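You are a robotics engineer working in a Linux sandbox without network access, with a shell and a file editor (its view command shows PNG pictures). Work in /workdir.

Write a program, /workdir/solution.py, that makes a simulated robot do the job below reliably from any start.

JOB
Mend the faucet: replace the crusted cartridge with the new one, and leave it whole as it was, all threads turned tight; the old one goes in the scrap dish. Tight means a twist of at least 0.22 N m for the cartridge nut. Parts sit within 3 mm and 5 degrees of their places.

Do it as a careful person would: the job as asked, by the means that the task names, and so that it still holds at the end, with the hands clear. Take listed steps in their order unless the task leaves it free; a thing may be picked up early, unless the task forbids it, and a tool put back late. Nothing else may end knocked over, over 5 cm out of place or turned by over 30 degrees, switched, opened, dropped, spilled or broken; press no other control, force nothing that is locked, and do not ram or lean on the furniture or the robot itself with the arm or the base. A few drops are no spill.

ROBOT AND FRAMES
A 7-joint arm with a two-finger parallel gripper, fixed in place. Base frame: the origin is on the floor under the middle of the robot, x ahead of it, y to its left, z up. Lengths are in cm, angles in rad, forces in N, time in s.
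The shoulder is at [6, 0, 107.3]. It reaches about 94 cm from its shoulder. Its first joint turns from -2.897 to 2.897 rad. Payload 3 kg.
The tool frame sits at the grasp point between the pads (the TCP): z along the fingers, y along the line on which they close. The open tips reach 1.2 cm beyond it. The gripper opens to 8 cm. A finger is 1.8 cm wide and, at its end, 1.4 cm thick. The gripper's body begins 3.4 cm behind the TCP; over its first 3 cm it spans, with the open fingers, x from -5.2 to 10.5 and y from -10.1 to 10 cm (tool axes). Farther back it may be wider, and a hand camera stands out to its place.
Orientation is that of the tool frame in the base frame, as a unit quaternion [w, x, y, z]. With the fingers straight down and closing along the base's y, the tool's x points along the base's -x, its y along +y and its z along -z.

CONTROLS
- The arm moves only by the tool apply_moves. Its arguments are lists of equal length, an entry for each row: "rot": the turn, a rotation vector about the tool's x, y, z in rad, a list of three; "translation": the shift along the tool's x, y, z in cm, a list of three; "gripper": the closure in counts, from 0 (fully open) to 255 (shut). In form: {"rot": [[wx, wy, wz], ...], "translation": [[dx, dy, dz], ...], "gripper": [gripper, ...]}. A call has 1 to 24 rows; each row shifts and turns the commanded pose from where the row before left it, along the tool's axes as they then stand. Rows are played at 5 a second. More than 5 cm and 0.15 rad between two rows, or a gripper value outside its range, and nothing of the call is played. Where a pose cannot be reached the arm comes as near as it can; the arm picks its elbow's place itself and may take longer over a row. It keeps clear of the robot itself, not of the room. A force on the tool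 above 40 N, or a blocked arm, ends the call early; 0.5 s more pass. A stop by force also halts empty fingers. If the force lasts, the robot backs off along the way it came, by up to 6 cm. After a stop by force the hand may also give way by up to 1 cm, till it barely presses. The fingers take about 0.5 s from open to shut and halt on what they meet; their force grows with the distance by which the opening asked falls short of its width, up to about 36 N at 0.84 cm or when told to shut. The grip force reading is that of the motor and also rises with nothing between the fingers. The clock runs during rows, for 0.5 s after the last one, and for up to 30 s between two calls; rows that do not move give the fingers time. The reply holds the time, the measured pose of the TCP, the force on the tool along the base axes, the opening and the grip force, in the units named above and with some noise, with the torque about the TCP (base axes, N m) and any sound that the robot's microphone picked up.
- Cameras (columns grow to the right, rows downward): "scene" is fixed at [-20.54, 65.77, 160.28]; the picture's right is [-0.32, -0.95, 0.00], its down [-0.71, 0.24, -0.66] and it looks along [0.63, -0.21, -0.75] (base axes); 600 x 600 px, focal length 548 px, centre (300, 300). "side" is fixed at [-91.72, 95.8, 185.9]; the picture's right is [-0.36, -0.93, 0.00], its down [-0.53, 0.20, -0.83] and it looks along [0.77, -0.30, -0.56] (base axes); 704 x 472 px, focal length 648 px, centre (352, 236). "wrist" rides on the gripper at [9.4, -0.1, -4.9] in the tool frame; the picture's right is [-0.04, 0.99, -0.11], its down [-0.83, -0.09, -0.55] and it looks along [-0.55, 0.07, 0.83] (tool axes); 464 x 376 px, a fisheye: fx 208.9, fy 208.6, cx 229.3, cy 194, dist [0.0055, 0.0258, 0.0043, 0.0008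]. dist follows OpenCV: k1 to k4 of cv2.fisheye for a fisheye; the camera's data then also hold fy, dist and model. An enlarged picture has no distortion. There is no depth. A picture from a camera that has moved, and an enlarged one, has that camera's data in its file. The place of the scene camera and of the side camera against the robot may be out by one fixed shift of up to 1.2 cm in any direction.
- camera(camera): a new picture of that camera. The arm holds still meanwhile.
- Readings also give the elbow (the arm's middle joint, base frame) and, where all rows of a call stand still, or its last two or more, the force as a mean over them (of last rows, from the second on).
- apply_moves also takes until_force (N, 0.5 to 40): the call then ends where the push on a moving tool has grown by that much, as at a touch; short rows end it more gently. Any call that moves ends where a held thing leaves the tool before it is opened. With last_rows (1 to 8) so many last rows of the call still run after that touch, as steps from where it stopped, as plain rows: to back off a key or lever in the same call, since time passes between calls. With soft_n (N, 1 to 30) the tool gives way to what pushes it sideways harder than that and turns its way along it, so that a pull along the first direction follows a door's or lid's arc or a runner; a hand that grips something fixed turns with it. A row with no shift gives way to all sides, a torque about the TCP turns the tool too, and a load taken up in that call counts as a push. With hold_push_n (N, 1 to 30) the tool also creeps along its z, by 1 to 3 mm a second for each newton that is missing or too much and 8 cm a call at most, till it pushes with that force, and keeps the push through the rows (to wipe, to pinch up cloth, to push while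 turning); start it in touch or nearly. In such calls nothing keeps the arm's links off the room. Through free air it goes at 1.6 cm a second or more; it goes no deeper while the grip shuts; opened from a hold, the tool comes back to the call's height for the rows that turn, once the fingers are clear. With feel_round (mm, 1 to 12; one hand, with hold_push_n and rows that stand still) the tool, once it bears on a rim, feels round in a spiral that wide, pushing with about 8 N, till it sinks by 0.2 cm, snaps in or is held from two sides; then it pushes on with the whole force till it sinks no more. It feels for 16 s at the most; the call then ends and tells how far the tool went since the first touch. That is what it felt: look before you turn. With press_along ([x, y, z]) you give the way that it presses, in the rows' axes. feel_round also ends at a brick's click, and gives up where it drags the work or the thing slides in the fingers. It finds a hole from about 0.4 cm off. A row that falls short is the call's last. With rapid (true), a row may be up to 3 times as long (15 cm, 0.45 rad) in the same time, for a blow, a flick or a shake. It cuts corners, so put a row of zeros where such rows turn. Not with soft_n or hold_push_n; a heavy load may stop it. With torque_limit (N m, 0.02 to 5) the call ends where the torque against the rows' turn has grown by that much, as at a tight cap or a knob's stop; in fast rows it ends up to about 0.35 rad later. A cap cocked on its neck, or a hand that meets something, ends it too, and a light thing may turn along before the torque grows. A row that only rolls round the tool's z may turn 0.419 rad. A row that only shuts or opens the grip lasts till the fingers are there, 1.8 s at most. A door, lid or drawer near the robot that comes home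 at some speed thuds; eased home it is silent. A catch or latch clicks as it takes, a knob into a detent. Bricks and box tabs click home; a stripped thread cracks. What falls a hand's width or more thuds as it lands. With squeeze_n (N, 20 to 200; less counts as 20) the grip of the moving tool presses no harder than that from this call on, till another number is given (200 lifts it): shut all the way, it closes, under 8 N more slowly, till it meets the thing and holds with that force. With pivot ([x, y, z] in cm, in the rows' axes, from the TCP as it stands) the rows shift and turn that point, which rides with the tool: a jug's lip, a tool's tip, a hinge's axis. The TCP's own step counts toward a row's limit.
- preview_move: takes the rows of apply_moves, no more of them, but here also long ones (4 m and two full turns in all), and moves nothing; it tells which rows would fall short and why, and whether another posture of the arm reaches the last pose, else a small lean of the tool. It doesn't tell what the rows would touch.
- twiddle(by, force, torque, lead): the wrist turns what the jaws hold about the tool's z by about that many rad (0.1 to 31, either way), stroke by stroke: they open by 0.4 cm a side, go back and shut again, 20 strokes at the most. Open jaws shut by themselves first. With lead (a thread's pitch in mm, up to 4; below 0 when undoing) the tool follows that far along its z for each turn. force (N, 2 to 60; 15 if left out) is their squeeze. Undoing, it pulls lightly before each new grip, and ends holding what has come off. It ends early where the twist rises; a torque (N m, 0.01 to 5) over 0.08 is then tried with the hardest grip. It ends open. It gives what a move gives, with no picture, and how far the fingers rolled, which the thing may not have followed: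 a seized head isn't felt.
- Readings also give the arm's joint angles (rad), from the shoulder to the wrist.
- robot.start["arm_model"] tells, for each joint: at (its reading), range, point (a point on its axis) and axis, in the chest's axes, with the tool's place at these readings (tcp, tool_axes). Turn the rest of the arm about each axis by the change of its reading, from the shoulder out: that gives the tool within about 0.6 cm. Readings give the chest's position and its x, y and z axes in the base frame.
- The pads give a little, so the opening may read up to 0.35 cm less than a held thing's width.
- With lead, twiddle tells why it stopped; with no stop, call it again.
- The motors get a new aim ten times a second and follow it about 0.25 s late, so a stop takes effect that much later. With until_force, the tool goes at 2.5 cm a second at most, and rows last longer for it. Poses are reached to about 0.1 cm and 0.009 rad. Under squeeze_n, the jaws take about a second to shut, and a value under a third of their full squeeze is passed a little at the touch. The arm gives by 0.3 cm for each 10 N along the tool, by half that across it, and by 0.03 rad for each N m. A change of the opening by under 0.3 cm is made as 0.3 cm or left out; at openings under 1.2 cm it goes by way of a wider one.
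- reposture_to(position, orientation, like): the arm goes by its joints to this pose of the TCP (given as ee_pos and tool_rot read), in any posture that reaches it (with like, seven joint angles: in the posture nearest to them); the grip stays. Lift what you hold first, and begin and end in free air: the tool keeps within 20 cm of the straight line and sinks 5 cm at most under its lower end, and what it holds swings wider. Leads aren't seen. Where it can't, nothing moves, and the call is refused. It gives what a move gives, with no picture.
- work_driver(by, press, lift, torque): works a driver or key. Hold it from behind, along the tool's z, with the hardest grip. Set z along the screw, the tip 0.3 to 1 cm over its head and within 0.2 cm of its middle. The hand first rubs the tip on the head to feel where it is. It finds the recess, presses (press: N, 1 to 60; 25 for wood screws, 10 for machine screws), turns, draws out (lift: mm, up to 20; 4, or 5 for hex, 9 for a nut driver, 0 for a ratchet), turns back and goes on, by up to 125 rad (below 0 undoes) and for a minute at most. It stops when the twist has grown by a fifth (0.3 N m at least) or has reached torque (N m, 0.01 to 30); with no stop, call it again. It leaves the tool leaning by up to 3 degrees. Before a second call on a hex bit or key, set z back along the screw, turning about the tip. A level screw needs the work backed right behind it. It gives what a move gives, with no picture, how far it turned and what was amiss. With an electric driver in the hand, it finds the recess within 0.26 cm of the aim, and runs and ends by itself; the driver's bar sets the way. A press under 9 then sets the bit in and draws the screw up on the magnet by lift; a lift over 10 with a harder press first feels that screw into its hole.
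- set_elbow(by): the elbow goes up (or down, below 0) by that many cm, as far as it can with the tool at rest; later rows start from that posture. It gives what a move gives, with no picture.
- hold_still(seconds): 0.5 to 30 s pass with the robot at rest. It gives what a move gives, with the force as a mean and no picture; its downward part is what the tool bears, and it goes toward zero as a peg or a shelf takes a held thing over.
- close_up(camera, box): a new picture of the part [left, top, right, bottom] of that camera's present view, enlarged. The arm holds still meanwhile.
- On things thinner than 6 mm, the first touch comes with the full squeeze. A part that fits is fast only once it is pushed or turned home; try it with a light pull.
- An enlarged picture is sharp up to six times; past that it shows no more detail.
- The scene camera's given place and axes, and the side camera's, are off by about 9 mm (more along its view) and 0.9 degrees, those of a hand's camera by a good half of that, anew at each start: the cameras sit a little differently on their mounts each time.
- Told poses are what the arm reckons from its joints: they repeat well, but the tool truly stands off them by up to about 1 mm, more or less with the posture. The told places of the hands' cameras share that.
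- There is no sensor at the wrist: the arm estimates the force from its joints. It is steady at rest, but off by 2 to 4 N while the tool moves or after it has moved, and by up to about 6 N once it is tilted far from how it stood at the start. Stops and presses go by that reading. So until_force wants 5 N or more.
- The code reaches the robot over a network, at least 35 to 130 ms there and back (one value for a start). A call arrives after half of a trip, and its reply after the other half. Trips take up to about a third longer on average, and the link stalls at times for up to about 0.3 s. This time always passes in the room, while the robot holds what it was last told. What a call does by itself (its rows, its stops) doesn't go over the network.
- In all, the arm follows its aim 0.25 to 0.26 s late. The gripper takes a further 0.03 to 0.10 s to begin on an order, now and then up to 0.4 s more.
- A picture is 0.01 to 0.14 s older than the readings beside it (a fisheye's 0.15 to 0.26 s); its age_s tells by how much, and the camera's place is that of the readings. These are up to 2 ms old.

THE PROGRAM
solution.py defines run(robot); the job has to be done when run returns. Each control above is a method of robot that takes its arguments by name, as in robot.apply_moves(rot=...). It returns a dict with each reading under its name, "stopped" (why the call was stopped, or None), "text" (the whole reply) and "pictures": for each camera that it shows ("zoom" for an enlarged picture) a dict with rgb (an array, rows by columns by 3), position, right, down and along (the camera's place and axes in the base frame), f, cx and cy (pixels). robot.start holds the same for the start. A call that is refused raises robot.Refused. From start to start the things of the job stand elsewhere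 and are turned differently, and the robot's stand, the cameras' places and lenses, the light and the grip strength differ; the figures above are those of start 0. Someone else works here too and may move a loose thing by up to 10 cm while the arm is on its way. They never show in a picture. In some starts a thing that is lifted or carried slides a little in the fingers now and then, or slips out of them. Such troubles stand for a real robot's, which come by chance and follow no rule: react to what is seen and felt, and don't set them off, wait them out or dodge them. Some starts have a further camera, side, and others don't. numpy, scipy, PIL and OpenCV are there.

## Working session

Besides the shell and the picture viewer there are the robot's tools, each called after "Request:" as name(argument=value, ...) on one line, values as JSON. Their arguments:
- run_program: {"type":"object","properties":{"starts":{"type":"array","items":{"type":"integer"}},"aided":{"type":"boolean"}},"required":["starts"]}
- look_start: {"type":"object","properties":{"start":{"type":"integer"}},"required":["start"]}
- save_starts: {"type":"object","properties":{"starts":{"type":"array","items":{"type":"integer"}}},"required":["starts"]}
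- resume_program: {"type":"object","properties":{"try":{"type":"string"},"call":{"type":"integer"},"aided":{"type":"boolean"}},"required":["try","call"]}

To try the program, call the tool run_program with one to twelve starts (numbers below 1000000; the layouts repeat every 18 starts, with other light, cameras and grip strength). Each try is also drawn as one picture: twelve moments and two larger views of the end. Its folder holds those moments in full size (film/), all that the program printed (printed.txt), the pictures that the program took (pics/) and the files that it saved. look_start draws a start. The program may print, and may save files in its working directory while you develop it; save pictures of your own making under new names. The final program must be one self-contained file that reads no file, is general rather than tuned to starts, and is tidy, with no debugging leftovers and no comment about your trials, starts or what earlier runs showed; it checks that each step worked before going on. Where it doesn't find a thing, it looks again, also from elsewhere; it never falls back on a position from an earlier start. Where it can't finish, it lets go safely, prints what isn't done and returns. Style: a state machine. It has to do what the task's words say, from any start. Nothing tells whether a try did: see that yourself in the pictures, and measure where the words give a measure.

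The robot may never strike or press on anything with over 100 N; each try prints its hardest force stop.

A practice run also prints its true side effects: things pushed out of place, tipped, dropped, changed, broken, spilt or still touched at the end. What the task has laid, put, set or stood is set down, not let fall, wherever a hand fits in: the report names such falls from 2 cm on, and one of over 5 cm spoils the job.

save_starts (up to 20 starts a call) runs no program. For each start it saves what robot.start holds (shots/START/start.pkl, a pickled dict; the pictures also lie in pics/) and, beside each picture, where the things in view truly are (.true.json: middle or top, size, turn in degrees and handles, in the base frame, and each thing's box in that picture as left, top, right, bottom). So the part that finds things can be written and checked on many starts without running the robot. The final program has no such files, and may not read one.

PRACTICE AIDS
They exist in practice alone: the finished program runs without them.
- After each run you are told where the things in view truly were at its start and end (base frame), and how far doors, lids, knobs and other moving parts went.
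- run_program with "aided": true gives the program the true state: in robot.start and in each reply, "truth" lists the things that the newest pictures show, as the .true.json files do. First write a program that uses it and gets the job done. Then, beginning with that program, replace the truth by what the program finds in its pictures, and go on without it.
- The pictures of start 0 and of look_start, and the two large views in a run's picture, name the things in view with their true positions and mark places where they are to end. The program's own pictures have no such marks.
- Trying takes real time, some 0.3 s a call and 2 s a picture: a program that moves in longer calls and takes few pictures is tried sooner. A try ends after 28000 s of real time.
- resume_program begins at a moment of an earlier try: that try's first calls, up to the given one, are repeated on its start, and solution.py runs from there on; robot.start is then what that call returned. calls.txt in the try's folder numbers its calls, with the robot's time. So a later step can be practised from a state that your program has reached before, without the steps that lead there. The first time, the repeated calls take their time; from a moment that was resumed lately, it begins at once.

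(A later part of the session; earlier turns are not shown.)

```bash
cd /workdir && cat src/c_vision.py src/d_finding.py; cat dev/tail.py dev/summ.sh dev/ed.py
```

```text
# ------------------------------------------------------------------ vision

EDGE_BINS = 12


class Mount:
    """How a camera truly sits, relative to where its data say it does."""

    def __init__(self):
        self.error = pose()


class View:
    """One picture with its camera, and the things (the hand) that block its sight."""

    def __init__(self, picture, mount=None, blockers=()):
        self.rgb = np.asarray(picture["rgb"])
        self.size = np.array(self.rgb.shape[1::-1])
        self.told = pose(picture["position"])
        self.told[:3, :3] = np.column_stack([picture[k] for k in ("right", "down", "along")])
        self.focal = np.array([picture["f"], picture.get("fy", picture["f"])])
        self.centre = np.array([picture["cx"], picture["cy"]]) - 0.5
        self.fisheye = picture["dist"] if picture.get("model") == "fisheye" else None
        self.mount = mount or Mount()
        self.blockers = list(blockers)

    @property
    def frame(self):
        return self.told @ self.mount.error

    @property
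    def eye(self):
        return self.frame[:3, 3]

    def lens(self, local):
        """Pixels of points given in the camera's own frame."""
        xy, z = local[..., :2], local[..., 2:]
        if self.fisheye is None:
            return self.centre + self.focal * xy / np.maximum(z, 1e-3)
        radius = np.linalg.norm(xy, axis=-1, keepdims=True) + 1e-9
        angle = np.arctan2(radius, z)
        bent = angle * np.polyval([*self.fisheye[::-1], 1], angle ** 2)
        return self.centre + self.focal * xy * bent / radius

    def project(self, points):
        return self.lens(placed(inverse(self.frame), points))

    def index(self, pixels):
        """Rows and columns of these pixels, and which of them lie in the picture."""
        whole = np.rint(np.clip(pixels, 0, self.size - 1)).astype(np.int32)
        inside = ((whole > 1) & (whole < self.size - 2)).all(-1)
        if self.fisheye is not None:
            inside &= np.linalg.norm(pixels - self.centre, axis=-1) < 0.49 * self.size[0]
        return whole[..., 1], whole[..., 0], inside

    def sample(self, image, points):
        """The image's values where these points show, and which of them show at all."""
        rows, columns, inside = self.index(self.project(points))
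        return image[rows, columns], inside

    def open_to(self, points, others=(), margin=0.15):
        """Which points are hidden neither by the hand nor by these other things."""
        free = np.ones(len(points), bool)
        for thing in (*self.blockers, *others):
            free &= ~thing.hides(points, self.eye, margin)
        return free

    @cached_property
    def tint(self):
        """How much redder and how much bluer than the green bench each pixel is."""
        tone = np.log(cv2.GaussianBlur(self.rgb.astype(np.float32), (0, 0), 1.2) + 8)
        tint = tone[..., [0, 2]] - tone[..., 1:2]
        steps = np.arange(-0.6, 0.07, 0.02)
        pixels = tint.reshape(-1, 2)
        counts = np.histogramdd(pixels, [steps] * 2, weights=np.clip(-pixels.sum(1), 0, 0.3) ** 2)
        counts = ndimage.gaussian_filter(counts[0], 1)
        return tint - steps[list(np.unravel_index(counts.argmax(), counts.shape))] - 0.01

    @cached_property
    def colours(self):
        """Masks of the pixels that look like the bench, stand out from it, are red, or blue."""
        redder, bluer = self.tint[..., 0], self.tint[..., 1]
        bench = np.hypot(redder, bluer) < 0.11
        grey = np.log(cv2.GaussianBlur(self.rgb.mean(2), (0, 0), 1.0) + 10)
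        contrast = cv2.morphologyEx(grey, cv2.MORPH_GRADIENT, np.ones((5, 5), np.uint8))
        return {"bench": bench, "other": ~bench, "odd": ~bench | (contrast > 0.25),
                "red": redder > 0.7, "blue": (bluer > 0.35) & (redder < 0)}

    @cached_property
    def edges(self):
        """Edge points, and for each direction and pixel the nearest one that runs that way."""
        tone = np.log(cv2.GaussianBlur(self.rgb.astype(np.float32), (0, 0), 1.0) + 25)
        grey = tone.mean(2, keepdims=True)
        hue = cv2.GaussianBlur(tone - grey, (0, 0), 0.7)
        tone = np.dstack([grey, hue])
        gx, gy = (cv2.Sobel(tone, cv2.CV_32F, *d, scale=1 / 8) for d in ((1, 0), (0, 1)))
        xx, yy, xy = (gx * gx).sum(2), (gy * gy).sum(2), (gx * gy).sum(2)
        angle = 0.5 * np.arctan2(2 * xy, xx - yy)
        strength = np.sqrt((xx + yy + np.hypot(xx - yy, 2 * xy)) / 2)
        floor = max(2.6 * np.percentile(strength[strength > 0], 35), 0.007)
        grain = cv2.medianBlur(np.minimum(200 * strength / floor, 250).astype(np.uint8), 15)
        floor = floor * np.maximum(grain / 100, 1)
        normal = np.dstack([np.cos(angle), np.sin(angle)])
        slope = (normal * np.minimum(strength / floor * 100, 30000)[..., None]).astype(np.int16)
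        thin = cv2.Canny(slope[..., 0].copy(), slope[..., 1].copy(), 100, 200, L2gradient=True)
        rows, columns = np.nonzero(thin)
        n = normal[rows, columns]
        before, on, after = (
            ndimage.map_coordinates(strength, [rows + k * n[:, 1], columns + k * n[:, 0]],
                                    order=1, mode="nearest") for k in (-1, 0, 1))
        offset = (after - before) / np.maximum(2 * (2 * on - before - after), 1e-6)
        points = np.c_[columns, rows] + np.clip(offset, -0.7, 0.7)[:, None] * n
        points = np.vstack([points, [-1e4, -1e4]])
        nearest = np.full((EDGE_BINS, *thin.shape), len(points) - 1, np.int32)
        for k in range(EDGE_BINS):
            off_course = np.abs(wrap(2 * (angle[rows, columns] - k * math.pi / EDGE_BINS))) / 2
            chosen = np.flatnonzero(off_course < 0.3)
            if len(chosen):
                blank = np.ones(thin.shape, np.uint8)
                blank[rows[chosen], columns[chosen]] = 0
                labels = cv2.distanceTransformWithLabels(blank, cv2.DIST_L2, 5,
                                                         labelType=cv2.DIST_LABEL_PIXEL)[1]
                nearest[k] = chosen[labels - 1]
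        return points, nearest

    def match(self, shape, frames, every=1):
        """Pair the shape's outline, in each of these frames, with the picture's edges."""
        relative = inverse(self.frame) @ frames
        edge, along, outward, weight = shape.outline(inverse(relative)[..., :3, 3], every)
        local = placed(relative, edge)
        pixels = self.lens(local)
        run = self.lens(placed(relative, edge + 0.02 * along)) - pixels
        normal = unit(run[..., ::-1] * [-1, 1])
        angle = np.arctan2(normal[..., 1], normal[..., 0])
        bins = np.rint(angle * EDGE_BINS / math.pi).astype(np.int32) % EDGE_BINS
        rows, columns, inside = self.index(pixels)
        points, nearest = self.edges
        depth = local[..., 2] if self.fisheye is None else np.linalg.norm(local, axis=-1)
        return Match(edge, outward, pixels, normal, points[nearest[bins, rows, columns]],
                     np.abs(depth) / self.focal[0], weight, inside)


@dataclass
class Match:
    edge: np.ndarray        # outline points in the shape's frame
    outward: np.ndarray     # the shape's normals there
    pixels: np.ndarray      # where the points would show
    normal: np.ndarray
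    found: np.ndarray       # the nearest edge point that runs the same way
    pixel_size: np.ndarray
    weight: np.ndarray
    inside: np.ndarray

    def closeness(self, tolerance):
        miss = np.linalg.norm(self.found - self.pixels, axis=-1)
        return np.exp(-0.5 * miss ** 2 / ((tolerance / self.pixel_size) ** 2 + 1))

    def misses(self, view, frames, scale=1.0):
        """By how many cm the outline would lie beside its edges with the shape in these frames."""
        pixels = view.project(placed(frames, self.edge * scale))
        return ((pixels - self.found) * self.normal).sum(-1) * self.pixel_size


def rough_scores(shape, frames, views, tolerance, marks=130):
    """For many frames at once, the share of the outline that the pictures bear out."""
    every = max(1, round(len(shape.marks) / marks))
    scores = np.zeros(len(frames))
    for start in range(0, len(frames), 1000):
        for view in views:
            m = view.match(shape, frames[start:start + 1000], every)
            hits = (m.weight * m.inside * m.closeness(tolerance)).sum(-1)
            scores[start:start + 1000] += hits / (m.weight.sum(-1) + 1e-6)
    return scores / len(views)


def visible_match(shape, frame, view, others):
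    """A match in which hidden parts of the outline carry no weight."""
    m = view.match(shape, frame)
    eye = placed(inverse(frame), view.eye[None])[0]
    m.weight = (m.weight * m.inside * ~shape.hides(m.edge, eye)
                * view.open_to(placed(frame, m.edge), others, margin=-0.04))
    return m


def score(shape, frame, views, others=(), tolerance=0.05):
    """The share of the visible outline that lies on edges in the pictures."""
    matches = [visible_match(shape, frame, view, others) for view in views]
    hits = sum((m.weight * m.closeness(tolerance)).sum() for m in matches)
    return hits / max(sum(m.weight.sum() for m in matches), 10)


def nudged(frame, step):
    """The frame shifted and turned about its own origin, along the outer axes."""
    origin = pose(frame[..., :3, 3])
    return origin @ pose(step[..., :3], step[..., 3:]) @ inverse(origin) @ frame


def refine(shape, frame, views, freedom, others, tolerances):
    """Least-squares fit of the outline to the edges.

    freedom is how far each of the frame's six coordinates may be off.
    """
    free = np.flatnonzero(freedom)
    prior, total = np.asarray(freedom)[free] ** -2.0, np.zeros(6)
    for tolerance in tolerances:
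        matches = [visible_match(shape, frame, view, others) for view in views]
        weight = np.concatenate([m.weight * m.closeness(tolerance) for m in matches]) / 0.1 ** 2
        trials = nudged(frame, np.vstack([np.zeros(6), 1e-4 * np.eye(6)[free]]))
        misses = np.hstack([m.misses(view, trials) for view, m in zip(views, matches)])
        slope = (misses[1:] - misses[0]) / 1e-4
        step = np.zeros(6)
        step[free] = -np.linalg.solve(slope * weight @ slope.T + np.diag(prior),
                                      slope @ (weight * misses[0]) + prior * total[free])
        total += step
        frame = nudged(frame, step)
    return frame


def colour_share(points, frames, views, colour):
    """For each frame, the share of its points in view that show this colour."""
    hits, seen = np.zeros(len(frames)), np.zeros(len(frames))
    for start in range(0, len(frames), 5000):
        batch = slice(start, start + 5000)
        for view in views:
            shows, inside = view.sample(view.colours[colour], placed(frames[batch], points))
            hits[batch] += (shows & inside).sum(-1)
            seen[batch] += inside.sum(-1)
    return hits / np.maximum(seen, 0.5 * len(points))


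def belief(shape, frame, views, others=(), tolerance=0.05):
    """Like score, but the edges that the thing would cover must be missing as well.

    Chrome that mirrors the bench can't be told from it, so edges missing there count less.
    """
    thing, hits, total = Thing("", shape, frame), 0.0, 0.0
    for view in views:
        m = visible_match(shape, frame, view, others)
        hit = m.weight * m.closeness(tolerance)
        faint = (shape.chrome & (m.outward @ frame[2, :3] < 0.25)
                 & view.sample(view.colours["bench"], placed(frame, m.edge))[0])
        hits += hit.sum()
        total += (m.weight - 0.6 * faint * (m.weight - hit)).sum()
        for other in others:
            if thing.hides(other.skin, view.eye, 0.0).any():
                rest = [o for o in others if o is not other]
                m = visible_match(other.shape, other.frame, view, rest)
                covered = m.weight * thing.hides(placed(other.frame, m.edge), view.eye, -0.2)
                hits += (covered * (1 - m.closeness(tolerance / 2))).sum() / 2
                total += covered.sum() / 2
    return hits / max(total, 0.15 * len(shape.marks))


def spread_over(places, frames):
    """Every one of these frames, shifted to every one of these places."""
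    return (pose(places)[:, None] @ frames).reshape(-1, 4, 4)


def headings(count, span=2 * math.pi):
    return pose(turn=np.outer(np.arange(count) * span / count, UP))


def search(shape, guesses, views, spread, tolerance, others=(), final=0.05):
    """Let the likeliest guesses climb toward the edges; returns the best belief and frame.

    spread is about how far, in each of the six coordinates, the nearest guess may be off.
    """
    dice = np.random.default_rng(0)
    frames = guesses[np.argsort(-rough_scores(shape, guesses, views, tolerance, marks=70))[:64]]
    for keep, shrink in ((48, 1.0), (32, 0.8), (16, 0.6), (8, 0.4), (5, 0.3)):
        steps = dice.normal(size=(len(frames), 24, 6)) * spread * shrink * 0.7
        steps[:, 0] = 0
        brood = nudged(frames[:, None], steps)
        scores = rough_scores(shape, brood.reshape(-1, 4, 4), views, tolerance * shrink)
        scores = scores.reshape(len(frames), -1)
        frames = brood[np.arange(len(frames)), scores.argmax(1)][np.argsort(-scores.max(1))[:keep]]
    ladder = np.geomspace(max(0.6 * tolerance, final), final, 6)
    frames = [refine(shape, f, views, spread, others, ladder) for f in frames]
    return max(((belief(shape, f, views, others, final), f) for f in frames), key=first)


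# ----------------------------------------------------------------- finding

BENCH_HEIGHTS = np.arange(66.0, 83.0, 4.0)
# How far a part may be off along x, y and z, and about x and y.
PLAY_IN_SEAT = (0.05, 0.05, 0.2, 0.01, 0.01)
PLAY_ON_TOP = (0.3, 0.3, 0, 0, 0)


def likeliest(frames, shares, count):
    return frames[np.argsort(-shares)[:count]]


def find_faucet(views, places, spread):
    """The whole faucet: a wooden board with bare bench round it, and the right outline."""
    ring = np.array([level(a) for a in np.arange(16) * math.pi / 8])
    frames = pose(places)
    shares = (colour_share(4.3 * ring + BOARD_TOP * UP, frames, views, "other")
              * colour_share(10 * ring, frames, views, "bench")
              - colour_share(3 * ring, frames, views, "red"))
    guesses = spread_over(likeliest(places, shares, 250), headings(36))
    return search(FAUCET.scaled(USUAL_SIZE), guesses, views, (0.8, 0.8, spread, 0, 0, 0.1), 0.6,
                  final=0.15)


def measure_faucet(views, rough, mount):
    """Fit the faucet's frame, its size factor and the camera's seat to all these pictures.

    Until the seat is known the pictures disagree, so each one is first matched by itself.
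    """
    spread = np.array([2, 2, 2, 0.05, 0.03] + [0.35, 0.35, 0.7] + [0.008] * 3)
    alone = np.array([0.8, 0.8, 1.0, 0.01, 0.01, 0.03])
    guesses = nudged(rough, np.random.default_rng(0).normal(size=(1500, 6)) * alone)
    frames = [search(FAUCET.scaled(USUAL_SIZE), guesses, [view], alone / 2, 0.5)[1]
              for view in views]

    def apply(values):
        mount.error = pose(values[5:8], values[8:])
        return nudged(rough, np.r_[values[:3], values[3] * UP]), USUAL_SIZE + values[4]

    def misses(values):
        frame, scale = apply(values)
        return np.concatenate([values / spread] + [w * m.misses(view, frame, scale / size) / 0.1
                                                   for view, m, w in zip(views, matches, weights)])

    fitted, size = np.zeros(len(spread)), USUAL_SIZE
    for tolerance in (0.06, 0.2, 0.15, 0.1, 0.08, 0.06, 0.05, 0.04, 0.04):
        matches = [visible_match(FAUCET.scaled(size), f, v, ()) for f, v in zip(frames, views)]
        weights = [np.sqrt(m.weight * m.closeness(tolerance)) for m in matches]
        fitted = least_squares(misses, fitted, x_scale=spread, loss="soft_l1", f_scale=2).x
        faucet, size = apply(fitted)
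        frames = [faucet] * len(views)
    return faucet, size


def find_leaflet(views, middle, others):
    """The leaflet: a leaning sheet whose foot stands on bare bench."""
    across = np.linspace(-18, 18, 7)
    sheet = placed(LEAFLET_FACE, np.array([(x, y, 0) for x in across for y in (-12.5, 0)]))
    bare = np.array([(x, -2.5, 0) for x in (-24, *across, 24)] + [(-24, 1, 0), (24, 1, 0)])
    places = disc(middle, 50, 2.0)
    ring = np.array([4 * level(a) for a in np.arange(8) * math.pi / 4])
    on_border = np.abs(colour_share(ring, pose(places), views, "bench") - 0.5) < 0.3
    frames = spread_over(places[on_border], headings(60))
    frames = frames[((frames[:, :3, 3] - middle) * frames[:, :3, 1]).sum(1) > 0]
    shares = (colour_share(sheet, frames, views, "other")
              * colour_share(bare, frames, views, "bench"))
    return search(LEAFLET, likeliest(frames, shares, 1500), views, (1.5, 1.5, 0, 0, 0, 0.06), 1.2,
                  others, final=0.3)


def find_dish(views, middle, radius, others):
    places = disc(middle, radius, 1.0)
    shares = colour_share(disc(1.5 * UP, 4.5, 1.5), pose(places), views, "red")
    if shares.max() < 0.3:
        return 0.0, None
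    guesses = spread_over(likeliest(places, shares, 40), headings(18, math.pi))
    return search(DISH, guesses, views, (0.6, 0.6, 0, 0, 0, 0.1), 0.6, others, final=0.2)


def resting_frames(part, place, height):
    """For each face of the part, the frames in which it may lie on it near this place."""
    counts = (1, 24, 1) if part.kind.is_round else (24,) * 4
    for quarter, count in enumerate(counts):
        droop = LEVER_DROOP if part.kind is LEVER_KIND and quarter % 2 else 0
        face = (pose(turn=(0, droop, 0)) @ pose(turn=(quarter * math.pi / 2, 0, 0))
                @ pose(-part.centre))
        sides = part.shape.solids[0].half[0]
        face[2, 3] += sides if quarter % 2 else -placed(face, part.shape.skin)[:, 2].min()
        yield spread_over(disc((*place[:2], height), 4.2, 0.7), headings(count) @ face)


def tumbled_frames(part, place, scatter, count=15000):
    """Frames for a part that has come to rest near a place, turned any way."""
    dice = np.random.default_rng(0)
    turns = Rotation.from_quat(dice.normal(size=(count, 4))).as_rotvec()
    return pose(place + dice.normal(size=(count, 3)) * scatter, turns) @ pose(-part.centre)


def find_part(part, views, place, height, others):
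    """A part near a place: upright, in its seat, or however it may have fallen."""
    shape, turn = part.shape, 0 if part.kind.is_round else 0.1
    on_faucet = place[2] > height + 6

    def best(guesses, spread, tolerance, handicap):
        seen, frame = search(shape, guesses, views, spread, tolerance, others)
        if part.kind is CARTRIDGE_KIND:
            frame = max(frame @ headings(36), key=lambda f: score(shape, f, views, others))
            frame = refine(shape, frame, views, spread, others, (0.08, 0.05, 0.04))
            seen = belief(shape, frame, views, others)
        skin = placed(frame, shape.skin)
        gaps = [skin[:, 2].min() - height]
        if not on_faucet:
            gaps += [other.distance(skin).min() / 2 for other in others]
        return seen - handicap + min(0.0, min(gaps) + 0.2), frame

    if on_faucet:
        seated = spread_over(np.outer(np.arange(0, part.kind.entry, 0.15), UP),
                             part.seat @ headings(36 if turn else 1))
        found = [best(seated, (*PLAY_IN_SEAT, turn), 0.2, 0.0)]
        tumbled = tumbled_frames(part, place, (0.8, 0.8, 1.2))
    else:
        found = [best(frames, (0.3, 0.3, 0.06, 0.005, 0.005, 0.1), 0.3, 0.0)
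                 for frames in resting_frames(part, place, height)]
        tumbled = tumbled_frames(part, place + 0.5 * UP, (1.5, 1.5, 0.5))
    if max(found, key=first)[0] < 0.78:
        leaning = np.repeat([frame for _, frame in found], 16, axis=0)
        found += [best(guesses, (0.5,) * 3 + (0.15,) * 3, 0.5, 0.06)
                  for guesses in (leaning, tumbled)]
    return max(found, key=first)




# ======== development recorder ========
import faulthandler, pickle, sys, time as _t
_T0=_t.time()
_LOG=open('log.txt','w'); _REC=[]; _J=[None]
def _log(*a):
    print(*a,file=_LOG); _LOG.flush()
def _f(F): return 'None' if F is None else f"({F[0,3]:.2f},{F[1,3]:.2f},{F[2,3]:.2f}) y{math.degrees(heading(F)):.1f} t{math.degrees(tilt(F)):.1f}"
class _Spy:
    def __init__(s,r): s._r=r; s.start=r.start; s.Refused=r.Refused; s.truth={}; s.n=0; s.pics=0; s._see(r.start)
    def _see(s,r):
        for t in r.get('truth') or []: s.truth[t['name']]=t
    def __getattr__(s,name):
        def f(**k):
            faulthandler.dump_traceback_later(240,exit=True,file=_LOG)
            if _t.time()-_T0>1500: raise SystemExit('too long')
            r=getattr(s._r,name)(**k); s.n+=1; s._see(r)
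            if r.get('pictures'): s.pics+=1
            if name not in('hold_still','camera','close_up','preview_move'):
                o={a:b for a,b in k.items() if a not in('rot','translation','gripper')}
                _log(f"      {s.n} {name[:7]} t={r['time_s']} n={len(k.get('rot',[]))} {o or ''} p={r['ee_pos']} F={r['force']} gap={r['finger_gap']} j7={r['joint angles'][6]} j3={r['joint angles'][2]} bias={wrap(r['joint angles'][6]-_J[0].arm.mid_roll-_J[0].arm.roll(pose(r['ee_pos'],Rotation.from_quat(np.roll(r['tool_rot'],-1)).as_rotvec()))):.2f}",r.get('heard') or '',r.get('fingers rolled') or '',(r['stopped'] or '')[:70])
            return r
        return f
def _true(name):
    for k,t in _J[0].robot.truth.items():
        if name in k and 'centre' in t:
            c=np.array(t['centre']); y=math.radians(t['yaw'])
            if name=='lever' and t['tilt']<5: c=c-(t['size'][0]-t['size'][1])/2*level(y)
            return f"TRUE ({c[0]:.2f},{c[1]:.2f},{t['foot_top_z'][0]}) y{t['yaw']} t{t['tilt']}"
    return ''
_search=search
def search(shape,guesses,views,*a,**k):
    t=_t.time(); r=_search(shape,guesses,views,*a,**k)
    _log(f"    search<{sys._getframe(1).f_code.co_name} pic{_J[0].robot.pics} b={r[0]:.2f} {_f(r[1])} n={len(guesses)} {_t.time()-t:.1f}s",_true(_J[0].part.name) if _J[0].steps else '')
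    _REC.append(('fit',sys._getframe(1).f_code.co_name,_J[0].part.name if _J[0].steps else '',[v._id for v in views],r,{t.name:t.frame for t in _J[0].bench.things()} if _J[0].bench else {},_J[0].bench.size if _J[0].bench else 1,_J[0].arm.mount.error))
    return r
_init=View.__init__
def _vinit(s,picture,mount=None,blockers=()):
    _init(s,picture,mount,blockers); s._id=len(_REC); j=_J[0]
    p=dict(picture); p['rgb']=cv2.imencode('.jpg',s.rgb,[1,98,7,0x111111])[1]
    _REC.append(('view',p,(j.arm.frame,j.arm.gap) if blockers else None,dict(j.robot.truth) if j else {}))
View.__init__=_vinit
def _wrap(name):
    f=getattr(Job,name)
    def g(s):
        _log(f"{name.upper()} n={s.robot.n}",*((s.part.name,_f(s.part.frame),_true(s.part.name)) if s.steps else ()))
        try: r=f(s)
        except Exception as e: _log('  !!',repr(e)); raise
        if name=='measure':
            b=s.bench; _log('  MEASURED',_f(b.body.frame),f'size {b.size:.3f} lever {11.6*b.size:.2f}',np.round(s.arm.mount.error[:3,3],2),_true('shroud'),s.robot.truth.get('faucet scrap',{}).get('top'),s.robot.truth.get('faucet lever',{}).get('size'),s.robot.truth.get('faucet lever',{}).get('foot_top_z'),'\n  leaflet',_f(None if b.leaflet.frame is None else b.leaflet.frame@pose((0,9.5,0))),_true('leaflet'),'\n  dish',_f(b.dish.frame),'new',_f(b.new.frame),_true('new'))
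        return r
    setattr(Job,name,g)
for _s in State:
    if _s is not State.END: _wrap(_s.name.lower())
_print=print
def print(*a,**k):
    if k or not str(a[0]).startswith('The ') or 'mended' in a[0]: _print(*a,**k)
def run(robot):
    t=_t.time(); j=_J[0]=Job(_Spy(robot))
    try: j.run()
    finally:
        pickle.dump(_REC,open('rec.pkl','wb')); print('calls',j.robot.n,'pics',j.robot.pics,'real',round(_t.time()-t))
#!/bin/sh
# short account of runs
for d in "$@"; do echo "== $d: $(tr '\n' '|' < $d/printed.txt | cut -c1-400)"; grep -A2 MEASURED $d/log.txt | cut -c1-190 | head -${N:-1}; done
import re
def sub(f,a,b):
    p='/workdir/src/'+[x for x in __import__('os').listdir('/workdir/src') if x.startswith(f+'_')][0]; s=open(p).read()
    assert s.count(a)==1,(s.count(a),a); open(p,'w').write(s.replace(a,b))
def func(f,name,new):
    """replace the def of that name (with its decorators kept)"""
    p='/workdir/src/'+[x for x in __import__('os').listdir('/workdir/src') if x.startswith(f+'_')][0]; L=open(p).read().split('\n')
    i=[k for k,l in enumerate(L) if re.match(rf'\s*def {name}\(',l)]; assert len(i)==1,(name,i); i=i[0]
    ind=len(L[i])-len(L[i].lstrip()); j=i+1
    while j<len(L) and (not L[j].strip() or len(L[j])-len(L[j].lstrip())>ind): j+=1
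    while not L[j-1].strip(): j-=1
    if not new.strip(): j+=1 if ind else 2
    L[i:j]=new.strip('\n').split('\n') if new.strip() else []; open(p,'w').write('\n'.join(L))
```

```bash
cd /workdir && for d in runs/032_*; do echo "== $d"; grep -h "twiddle" $d/log.txt | sed -e 's/F=\[[^]]*\]//; s/j7=.*bias=[-0-9.]*//' | cut -c1-230; done
```

```text
== runs/032_start1
      92 twiddle t=214.3 n=0 {'by': -28, 'lead': -1.5, 'force': 30} p=[57.52, 9.11, 83.48]  gap=7.46   -16.406 
      93 twiddle t=232.3 n=0 {'by': -28, 'lead': -1.5, 'force': 30} p=[57.58, 9.14, 84.03]  gap=4.97   -3.142 it has come off its thread and is still held
      251 twiddle t=566.3 n=0 {'by': 24, 'force': 30, 'lead': 1.5, 'torque': 0.38} p=[57.54, 9.18, 83.08]  gap=7.33   17.488 the twist at the wrist rose to the torque asked for
== runs/032_start14
      93 twiddle t=216.4 n=0 {'by': -28, 'lead': -1.5, 'force': 30} p=[58.11, 33.58, 83.49]  gap=7.25   -16.232 
      94 twiddle t=265.9 n=0 {'by': -28, 'lead': -1.5, 'force': 30} p=[58.09, 33.51, 83.7]  gap=7.19   -4.259 it turns too hard, or the strokes slip, at about 1.15 N m
      95 twiddle t=281.6 n=0 {'by': -28, 'lead': -1.5, 'force': 50, 'torque': 1.0} p=[58.07, 33.47, 83.77]  gap=7.28   -1.012 the twist at the wrist rose to the torque asked for
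      123 twiddle t=387.1 n=0 {'by': -28, 'lead': -1.5, 'force': 30} p=[58.08, 33.46, 84.43]  gap=7.22   -13.631 
      124 twiddle t=434.6 n=0 {'by': -28, 'lead': -1.5, 'force': 30} p=[61.75, 32.91, 84.41]  gap=0.0   -2.845 the grip shut on nothing
      125 twiddle t=436.7 n=0 {'by': -28, 'lead': -1.5, 'force': 50, 'torque': 1.0} p=[61.75, 32.91, 84.41]  gap=0.0    the jaws are shut, and hold nothing
      151 twiddle t=486.6 n=0 {'by': -28, 'lead': -1.5, 'force': 30} p=[58.17, 33.72, 84.21]  gap=4.9   -3.142 it has come off its thread and is still held
      303 twiddle t=802.7 n=0 {'by': 24, 'force': 30, 'lead': 1.5, 'torque': 0.38} p=[58.1, 33.6, 83.28]  gap=7.25   18.326 
      304 twiddle t=826.2 n=0 {'by': 24, 'force': 30, 'lead': 1.5, 'torque': 0.38} p=[58.09, 33.55, 83.3]  gap=7.16   0.716 the twist at the wrist rose to the torque asked for
== runs/032_start3
      252 twiddle t=457.6 n=0 {'by': -28, 'lead': -1.5, 'force': 30} p=[30.31, 71.55, 83.41]  gap=7.13   -15.882 
      253 twiddle t=501.8 n=0 {'by': -28, 'lead': -1.5, 'force': 30} p=[30.35, 71.48, 84.42]  gap=4.75   -7.33 it has come off its thread and is still held
      368 twiddle t=772.1 n=0 {'by': 24, 'force': 30, 'lead': 1.5, 'torque': 0.38} p=[30.35, 71.44, 83.0]  gap=7.23   16.214 the twist at the wrist rose to the torque asked for
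== runs/032_start4
      156 twiddle t=326.7 n=0 {'by': -28, 'lead': -1.5, 'force': 30} p=[20.79, 52.58, 83.07]  gap=4.62   -16.232 it has come off its thread and is still held
      304 twiddle t=654.1 n=0 {'by': 24, 'force': 30, 'lead': 1.5, 'torque': 0.38} p=[20.8, 52.54, 82.27]  gap=7.22   18.326 
      305 twiddle t=679.0 n=0 {'by': 24, 'force': 30, 'lead': 1.5, 'torque': 0.38} p=[20.82, 52.61, 82.31]  gap=7.1   1.937 the twist at the wrist rose to the torque asked for
== runs/032_start5
      93 twiddle t=217.7 n=0 {'by': -28, 'lead': -1.5, 'force': 30} p=[37.13, 64.06, 84.18]  gap=7.28   -16.057 
      94 twiddle t=249.2 n=0 {'by': -28, 'lead': -1.5, 'force': 30} p=[37.16, 63.98, 84.78]  gap=4.78   -6.283 it has come off its thread and is still held
      213 twiddle t=510.2 n=0 {'by': 24, 'force': 30, 'lead': 1.5, 'torque': 0.38} p=[37.16, 63.97, 84.24]  gap=7.4   17.977 
      214 twiddle t=546.2 n=0 {'by': 24, 'force': 30, 'lead': 1.5, 'torque': 0.38} p=[37.14, 63.98, 84.17]  gap=7.4   3.77 the twist at the wrist rose to the torque asked for
== runs/032_start6
      94 twiddle t=217.2 n=0 {'by': -28, 'lead': -1.5, 'force': 30} p=[26.49, 61.07, 83.72]  gap=7.36   -16.232 
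      95 twiddle t=234.3 n=0 {'by': -28, 'lead': -1.5, 'force': 30} p=[26.54, 61.02, 84.2]  gap=4.85   -3.142 it has come off its thread and is still held
      208 twiddle t=490.3 n=0 {'by': 24, 'force': 30, 'lead': 1.5, 'torque': 0.38} p=[26.52, 61.0, 83.04]  gap=7.22   17.418 the twist at the wrist rose to the torque asked for
== runs/032_start7
      94 twiddle t=217.0 n=0 {'by': -28, 'lead': -1.5, 'force': 30} p=[25.93, 54.03, 82.7]  gap=7.12   -16.232 
      95 twiddle t=248.7 n=0 {'by': -28, 'lead': -1.5, 'force': 30} p=[25.97, 54.04, 83.41]  gap=4.61   -6.283 it has come off its thread and is still held
      242 twiddle t=557.0 n=0 {'by': 24, 'force': 30, 'lead': 1.5, 'torque': 0.38} p=[25.92, 54.01, 82.37]  gap=7.02   18.326 
      243 twiddle t=581.8 n=0 {'by': 24, 'force': 30, 'lead': 1.5, 'torque': 0.38} p=[25.96, 54.0, 82.34]  gap=7.01   2.356 the twist at the wrist rose to the torque asked for
== runs/032_start9
      96 twiddle t=220.2 n=0 {'by': -28, 'lead': -1.5, 'force': 30} p=[34.7, 62.22, 84.46]  gap=4.97   -16.057 it has come off its thread and is still held
      358 twiddle t=707.3 n=0 {'by': 24, 'force': 30, 'lead': 1.5, 'torque': 0.38} p=[34.64, 62.3, 83.92]  gap=7.53   17.314 the twist at the wrist rose to the torque asked for
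```

```bash
cd /workdir && for s in 9 4; do echo "== $s"; cat runs/032_start$s/printed.txt; grep -n -i "force on the tool\|above 40\|force limit\|exceed" runs/032_start$s/log.txt | cut -c1-260 | head; done; ls runs/032_start9; grep -n "stopped\|force" runs/032_start9/calls.txt | head -20 | cut -c1-200
```

```text
== 9
scrap (crusted cartridge): it slipped out of the fingers
insert (new cartridge): it slipped out of the fingers
The faucet is mended.
calls 426 pics 71 real 553
60:      57 apply_m t=95.0 n=20 {'until_force': 6} p=[14.8, 67.37, 75.98] F=[-0.1, -1.1, 1.1] gap=4.12 j7=-0.627 j3=0.037 bias=0.03   stopped in row 16: the force on the tool changed by as much as was ask
88:      82 apply_m t=135.6 n=20 {'until_force': 6} p=[49.74, 37.23, 77.14] F=[0.6, -1.9, 1.6] gap=5.62 j7=-0.84 j3=-0.157 bias=-0.15   stopped in row 16: the force on the tool changed by as much as was ask
119:      109 apply_m t=246.3 n=20 {'until_force': 6} p=[37.31, 42.13, 76.3] F=[0.7, -1.3, 0.5] gap=4.97 j7=-0.916 j3=-0.119 bias=-0.11   stopped in row 15: the force on the tool changed by as much as was ask
194:      181 apply_m t=355.7 n=20 {'until_force': 6} p=[63.8, 50.29, 80.87] F=[1.7, -1.2, 2.3] gap=0.82 j7=-0.703 j3=-0.072 bias=-0.03   stopped in row 17: the force on the tool changed by as much as was ask
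238:      223 apply_m t=432.4 n=20 {'until_force': 6} p=[59.75, 32.04, 80.43] F=[0.1, -2.3, 1.6] gap=0.82 j7=-1.038 j3=0.101 bias=-0.10   stopped in row 17: the force on the tool changed by as much as was ask
305:      292 apply_m t=539.5 n=20 {'until_force': 6} p=[59.55, 32.19, 80.47] F=[2.5, -2.2, 1.9] gap=0.82 j7=-2.014 j3=0.056 bias=-1.19   stopped in row 16: the force on the tool changed by as much as was ask
340:      324 apply_m t=581.0 n=23 {'until_force': 6} p=[34.58, 62.07, 86.61] F=[0.5, -2.2, 0.8] gap=0.82 j7=-2.747 j3=0.265 bias=0.14   stopped in row 17: the force on the tool changed by as much as was ask
343:      326 apply_m t=589.0 n=19 {'until_force': 27} p=[34.64, 62.18, 85.82] F=[0.6, -3.0, 5.0] gap=0.82 j7=-2.737 j3=0.269 bias=0.15   stopped in row 15: the force on the tool changed by as much as was ask
378:      357 apply_m t=631.7 n=14 {'until_force': 6} p=[34.73, 62.28, 84.27] F=[1.1, -0.5, -1.0] gap=4.97 j7=-0.267 j3=-0.068 bias=-0.04   stopped in row 8: the force on the tool changed by as much as was aske
412:      386 apply_m t=749.5 n=24 {'until_force': 6} p=[34.71, 62.3, 83.65] F=[1.1, -2.2, 2.6] gap=5.55 j7=-0.155 j3=0.147 bias=0.08   stopped in row 24: the force on the tool changed by as much as was ask
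== 4
release (shroud): it clings to a finger
release (shroud): it is not where it was
approach (cartridge nut): it is not where it was
The faucet is mended.
calls 366 pics 63 real 577
56:      53 apply_m t=92.6 n=20 {'until_force': 6} p=[-4.19, 57.4, 74.87] F=[-0.5, 1.4, -0.7] gap=3.96 j7=-0.466 j3=0.216 bias=0.23   stopped in row 16: the force on the tool changed by as much as was ask
85:      79 apply_m t=136.6 n=20 {'until_force': 6} p=[48.32, 37.61, 75.92] F=[-0.9, 0.6, 0.4] gap=5.29 j7=-0.731 j3=-0.061 bias=-0.07   stopped in row 16: the force on the tool changed by as much as was ask
107:      99 apply_m t=166.0 n=24 {'until_force': 6} p=[20.81, 52.55, 82.27] F=[-1.6, -0.3, 0.8] gap=5.29 j7=-0.255 j3=0.101 bias=0.09   stopped in row 24: the force on the tool changed by as much as was ask
147:      140 apply_m t=241.4 n=20 {'until_force': 6} p=[48.44, 37.57, 76.0] F=[-1.1, 1.3, -1.0] gap=5.37 j7=-0.677 j3=-0.049 bias=-0.02   stopped in row 16: the force on the tool changed by as much as was ask
181:      170 apply_m t=361.8 n=20 {'until_force': 6} p=[-11.56, 67.53, 75.18] F=[-0.2, 1.5, 0.4] gap=4.62 j7=-0.541 j3=0.113 bias=0.08   stopped in row 18: the force on the tool changed by as much as was ask
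211:      196 apply_m t=403.1 n=20 {'until_force': 6} p=[33.27, 29.77, 79.56] F=[-1.2, 0.4, 1.3] gap=0.81 j7=-1.079 j3=-0.288 bias=-0.17   stopped in row 16: the force on the tool passed its limit at 40 N (the
258:      237 apply_m t=479.1 n=23 {'until_force': 6} p=[20.87, 52.6, 86.81] F=[-1.0, 1.0, 0.8] gap=0.78 j7=-2.684 j3=0.129 bias=0.05   stopped in row 6: the force on the tool changed by as much as was aske
261:      239 apply_m t=485.7 n=19 {'until_force': 27} p=[20.88, 52.59, 84.52] F=[-1.8, 1.5, 0.1] gap=0.78 j7=-2.663 j3=0.134 bias=0.07   stopped in row 12: the force on the tool changed by as much as was ask
323:      303 apply_m t=587.7 n=13 {'until_force': 6} p=[20.77, 52.55, 82.68] F=[-0.5, 0.5, 1.0] gap=4.74 j7=-0.243 j3=0.175 bias=0.11   stopped in row 8: the force on the tool changed by as much as was aske
356:      331 apply_m t=721.1 n=24 {'until_force': 6} p=[20.76, 52.58, 82.36] F=[-0.1, 0.4, 0.7] gap=5.22 j7=-0.227 j3=0.213 bias=0.13   stopped in row 23: the force on the tool changed by as much as was ask
calls.txt
film
film.png
log.txt
pics
printed.txt
rec.pkl
solution.py
```

```bash
cd /workdir && grep -h "passed its limit" runs/032_*/log.txt | cut -c1-200; grep -l "passed its limit" runs/032_*/log.txt; sed -n 100,135p runs/032_start4/log.txt | cut -c1-190; sed -n 190,216p runs/032_start4/log.txt | cut -c1-190; grep -n "^196\|^ *196" runs/032_start4/calls.txt | cut -c1-600
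```

```text
      80 apply_m t=123.1 n=2  p=[29.88, 70.9, 85.75] F=[1.7, 0.8, 0.1] gap=5.45 j7=-1.208 j3=-0.049 bias=-0.02   stopped in row 1: the force on the tool passed its limit at 46 N (the 
      122 apply_m t=196.1 n=2  p=[29.88, 71.02, 85.77] F=[0.8, -0.2, 2.7] gap=5.38 j7=-1.161 j3=0.038 bias=0.02   stopped in row 1: the force on the tool passed its limit at 48 N (the 
      143 apply_m t=221.8 n=2  p=[29.85, 70.94, 85.8] F=[0.2, -0.6, 2.9] gap=5.45 j7=-1.152 j3=0.063 bias=0.03   stopped in row 1: the force on the tool passed its limit at 53 N (the 
      196 apply_m t=403.1 n=20 {'until_force': 6} p=[33.27, 29.77, 79.56] F=[-1.2, 0.4, 1.3] gap=0.81 j7=-1.079 j3=-0.288 bias=-0.17   stopped in row 16: the force on the tool passed its limit at 40 N
      420 apply_m t=799.3 n=20 {'until_force': 29} p=[34.55, 62.36, 86.0] F=[1.8, -0.7, 0.9] gap=4.15 j7=-1.129 j3=0.337 bias=0.16 snap  stopped in row 15: the force on the tool passed its limit at 40
runs/032_start3/log.txt
runs/032_start4/log.txt
runs/032_start9/log.txt
    search<inspect_grip pic19 b=0.76 (20.77,52.65,85.98) y-35.1 t0.3 n=4 0.1s TRUE (20.70,52.60,86.0) y-35.0 t1
    search<inspect_grip pic19 b=0.94 (20.74,52.60,86.04) y-35.1 t1.4 n=16 0.1s TRUE (20.70,52.60,86.0) y-35.0 t1
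      94 apply_m t=155.8 n=1  p=[20.75, 52.58, 88.62] F=[-1.1, 1.5, 0.1] gap=5.29 j7=-0.29 j3=0.112 bias=0.06   
      95 apply_m t=158.1 n=8 {'until_force': 6} p=[20.72, 52.6, 85.38] F=[-1.2, 1.1, 1.1] gap=5.29 j7=-0.278 j3=0.112 bias=0.06   
      96 apply_m t=158.9 n=1  p=[20.71, 52.46, 85.46] F=[-1.3, 1.4, 0.2] gap=5.29 j7=-0.274 j3=0.106 bias=0.07   
      97 apply_m t=159.7 n=1  p=[20.71, 52.6, 85.44] F=[-0.9, 0.3, -0.8] gap=5.29 j7=-0.29 j3=0.115 bias=0.06   
      98 apply_m t=160.6 n=1  p=[20.81, 52.61, 85.44] F=[-1.5, 0.4, -1.1] gap=5.29 j7=-0.274 j3=0.106 bias=0.07   
      99 apply_m t=166.0 n=24 {'until_force': 6} p=[20.81, 52.55, 82.27] F=[-1.6, -0.3, 0.8] gap=5.29 j7=-0.255 j3=0.101 bias=0.09   stopped in row 24: the force on the tool changed by as mu
RELEASE n=99 shroud (20.82,52.58,79.55) y-35.3 t0.0 TRUE (20.80,52.60,79.7) y-36.0 t0
      100 apply_m t=167.2 n=2  p=[19.89, 52.46, 82.12] F=[-22.0, -4.8, 0.1] gap=7.55 j7=-0.244 j3=0.103 bias=0.09   
      101 apply_m t=168.8 n=5  p=[20.86, 52.57, 86.71] F=[-1.4, 0.9, -0.7] gap=7.81 j7=-0.274 j3=0.124 bias=0.07   
    search<confirm pic20 b=0.20 (20.90,52.73,79.02) y-35.3 t1.3 n=4 0.2s TRUE (21.60,52.50,80.3) y-41.0 t26
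    search<on_a_finger pic21 b=0.36 (22.70,52.26,85.33) y-31.9 t6.7 n=16 0.2s TRUE (21.60,52.50,80.3) y-41.0 t26
  !! Trouble('it is not where it was')
SEEK n=105 shroud (20.82,52.58,79.55) y-35.3 t0.0 TRUE (21.60,52.50,80.3) y-41.0 t26
      106 apply_m t=173.8 n=7  p=[20.86, 52.58, 91.77] F=[-1.2, 0.7, -0.2] gap=7.81 j7=-0.293 j3=0.143 bias=0.05   
      107 apply_m t=175.0 n=3  p=[20.88, 52.66, 99.3] F=[-1.1, 1.0, -0.8] gap=7.81 j7=-0.318 j3=0.164 bias=0.02   
      108 apply_m t=178.4 n=10  p=[14.82, 52.58, 99.22] F=[-1.0, 0.6, 0.4] gap=7.81 j7=1.026 j3=0.199 bias=0.01   
      109 apply_m t=180.5 n=7 {'until_force': 10} p=[14.84, 52.65, 95.5] F=[-0.5, 0.5, -1.0] gap=7.81 j7=1.035 j3=0.202 bias=0.02   
      112 apply_m t=185.2 n=14  p=[20.88, 52.7, 95.48] F=[-1.4, 1.1, -0.4] gap=7.81 j7=-0.764 j3=0.213 bias=0.03   
      113 apply_m t=186.0 n=1 {'until_force': 10} p=[20.8, 52.55, 95.6] F=[-0.8, 1.0, 0.2] gap=7.81 j7=-0.744 j3=0.211 bias=0.03   
      116 apply_m t=191.8 n=19  p=[20.82, 58.55, 95.57] F=[-1.1, 0.3, 0.3] gap=7.81 j7=-3.049 j3=0.466 bias=0.13   
      117 apply_m t=192.6 n=1 {'until_force': 10} p=[20.86, 58.53, 95.57] F=[-0.6, -0.3, 0.4] gap=7.81 j7=-3.058 j3=0.469 bias=0.13   
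    search<best pic24 b=0.46 (20.77,52.57,79.58) y-35.3 t1.8 n=21 0.8s TRUE (21.60,52.50,80.3) y-41.0 t26
    search<best pic24 b=0.89 (20.91,52.55,81.85) y-36.0 t25.6 n=16 0.6s TRUE (21.60,52.50,80.3) y-41.0 t26
    search<best pic24 b=0.88 (20.91,52.55,81.85) y48.8 t25.6 n=15000 2.1s TRUE (21.60,52.50,80.3) y-41.0 t26
VERIFY n=119 shroud (20.91,52.55,81.85) y-36.0 t25.6 TRUE (21.60,52.50,80.3) y-41.0 t26
APPROACH n=119 shroud (20.91,52.55,81.85) y-36.0 t25.6 TRUE (21.60,52.50,80.3) y-41.0 t26
      120 apply_m t=202.9 n=24  p=[21.64, 54.46, 95.54] F=[-0.1, 2.1, -0.2] gap=7.81 j7=-0.422 j3=0.19 bias=-0.10   
      121 apply_m t=206.0 n=12  p=[21.98, 52.45, 95.49] F=[0.6, 1.9, -0.1] gap=7.81 j7=0.925 j3=0.093 bias=-0.19   
      122 apply_m t=209.3 n=12 {'until_force': 10} p=[22.13, 52.44, 88.68] F=[-0.6, 1.4, -0.1] gap=7.81 j7=0.843 j3=0.047 bias=-0.26   
    search<confirm pic25 b=0.96 (20.87,52.48,81.85) y-36.0 t25.6 n=4 0.2s TRUE (21.60,52.50,80.3) y-41.0 t26
      125 apply_m t=213.8 n=12 {'until_force': 8} p=[21.97, 52.34, 84.19] F=[0.4, 0.4, 0.4] gap=7.81 j7=0.808 j3=0.063 bias=-0.31   
    search<confirm pic26 b=0.95 (20.88,52.48,81.85) y-36.0 t25.6 n=4 0.2s TRUE (21.60,52.50,80.3) y-41.0 t26
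GRIP n=127 shroud (20.88,52.48,81.85) y-36.0 t25.6 TRUE (21.60,52.50,80.3) y-41.0 t26
      128 apply_m t=216.7 n=2  p=[21.97, 52.35, 84.21] F=[0.4, 0.4, 0.3] gap=5.99 j7=0.808 j3=0.063 bias=-0.31   
      176 apply_m t=368.8 n=4  p=[-11.63, 67.5, 89.24] F=[-1.2, 1.5, 0.4] gap=7.99 j7=-0.539 j3=0.157 bias=0.07   
      177 apply_m t=372.1 n=13  p=[20.76, 52.59, 89.53] F=[-0.7, 0.5, 0.0] gap=7.99 j7=0.291 j3=-0.222 bias=-0.06   
      178 apply_m t=372.9 n=1  p=[20.82, 52.57, 89.23] F=[-1.6, 0.4, 0.0] gap=7.99 j7=0.269 j3=-0.215 bias=-0.07   
      179 apply_m t=374.3 n=4 {'until_force': 10} p=[20.79, 52.55, 87.18] F=[-0.7, 0.6, 0.6] gap=7.99 j7=0.267 j3=-0.204 bias=-0.08   
    search<confirm pic34 b=0.86 (20.84,52.55,78.66) y-35.2 t0.7 n=4 0.2s TRUE (20.70,52.50,78.6) y-35.0 t1
      182 apply_m t=378.2 n=2  p=[20.79, 52.56, 87.21] F=[-0.8, 0.7, 0.4] gap=3.22 j7=0.267 j3=-0.204 bias=-0.08   
      183 apply_m t=380.2 n=7 {'until_force': 8} p=[20.89, 52.54, 84.43] F=[-0.5, 0.3, 0.0] gap=3.22 j7=0.239 j3=-0.182 bias=-0.10   
GRIP n=183 crusted cartridge (20.84,52.55,78.66) y-35.2 t0.7 TRUE (20.70,52.50,78.6) y-35.0 t1
      184 apply_m t=381.7 n=2  p=[20.9, 52.55, 84.46] F=[-0.4, 0.4, -0.1] gap=1.44 j7=0.239 j3=-0.18 bias=-0.10   
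      185 apply_m t=383.3 n=3 {'squeeze_n': 28} p=[20.86, 52.58, 84.46] F=[-1.7, 1.2, 0.1] gap=0.85 j7=0.239 j3=-0.18 bias=-0.10   
LIFT n=185 crusted cartridge (20.84,52.55,78.66) y-35.2 t0.7 TRUE (20.70,52.40,78.6) y-35.0 t1
      186 apply_m t=386.1 n=11  p=[20.9, 52.53, 86.15] F=[-2.7, -0.3, -0.9] gap=0.81 j7=0.244 j3=-0.183 bias=-0.09   
      187 apply_m t=387.4 n=3  p=[20.91, 52.54, 87.97] F=[0.0, 0.4, -1.5] gap=0.81 j7=0.258 j3=-0.188 bias=-0.08   
    search<inspect_grip pic35 b=0.77 (20.83,52.46,82.17) y-34.9 t0.8 n=4 0.1s TRUE (20.80,52.40,82.1) y-35.0 t1
    search<inspect_grip pic35 b=0.85 (20.90,52.58,82.10) y-35.1 t1.0 n=16 0.1s TRUE (20.80,52.40,82.1) y-35.0 t1
SCRAP n=189 crusted cartridge (20.90,52.58,82.10) y-35.1 t1.0 TRUE (20.80,52.40,82.1) y-35.0 t1
      190 apply_m t=389.9 n=2  p=[20.94, 52.5, 89.93] F=[-1.6, 1.4, -0.5] gap=0.81 j7=0.271 j3=-0.192 bias=-0.06   
      191 apply_m t=393.2 n=13  p=[33.23, 29.71, 89.81] F=[-1.5, 1.5, -0.8] gap=0.81 j7=-0.848 j3=-0.34 bias=0.06   
      192 apply_m t=395.5 n=8 {'until_force': 10} p=[33.2, 29.82, 85.55] F=[0.2, 1.0, -0.4] gap=0.81 j7=-0.895 j3=-0.323 bias=0.01   
    search<find_dish pic36 b=0.76 (33.36,29.58,73.28) y132.4 t0.0 n=720 0.4s TRUE (33.20,29.70,79.7) y10.0 t1
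      195 apply_m t=399.5 n=7 {'until_force': 8} p=[33.26, 29.83, 81.5] F=[-1.3, -0.1, -0.6] gap=0.81 j7=-1.023 j3=-0.353 bias=-0.12   
      196 apply_m t=403.1 n=20 {'until_force': 6} p=[33.27, 29.77, 79.56] F=[-1.2, 0.4, 1.3] gap=0.81 j7=-1.079 j3=-0.288 bias=-0.17   stopped in row 16: the force on the tool passed its lim
RELEASE n=196 crusted cartridge (33.35,29.75,73.68) y10.6 t0.2 TRUE (33.30,29.60,73.7) y10.0 t1
      197 apply_m t=404.4 n=2  p=[33.27, 29.77, 79.55] F=[-1.1, 0.6, 0.7] gap=3.22 j7=-1.077 j3=-0.288 bias=-0.17   
      198 apply_m t=406.0 n=5  p=[33.3, 29.77, 83.87] F=[-0.4, 0.0, 0.3] gap=3.22 j7=-0.949 j3=-0.389 bias=-0.04   
      199 apply_m t=407.6 n=2  p=[33.3, 29.75, 83.86] F=[-0.9, 0.7, 0.6] gap=7.99 j7=-0.949 j3=-0.389 bias=-0.04   
    search<confirm pic37 b=0.83 (33.36,29.73,73.68) y10.3 t0.2 n=4 0.2s TRUE (33.30,29.60,73.7) y10.0 t0
196:196 403.1 s apply_moves
```

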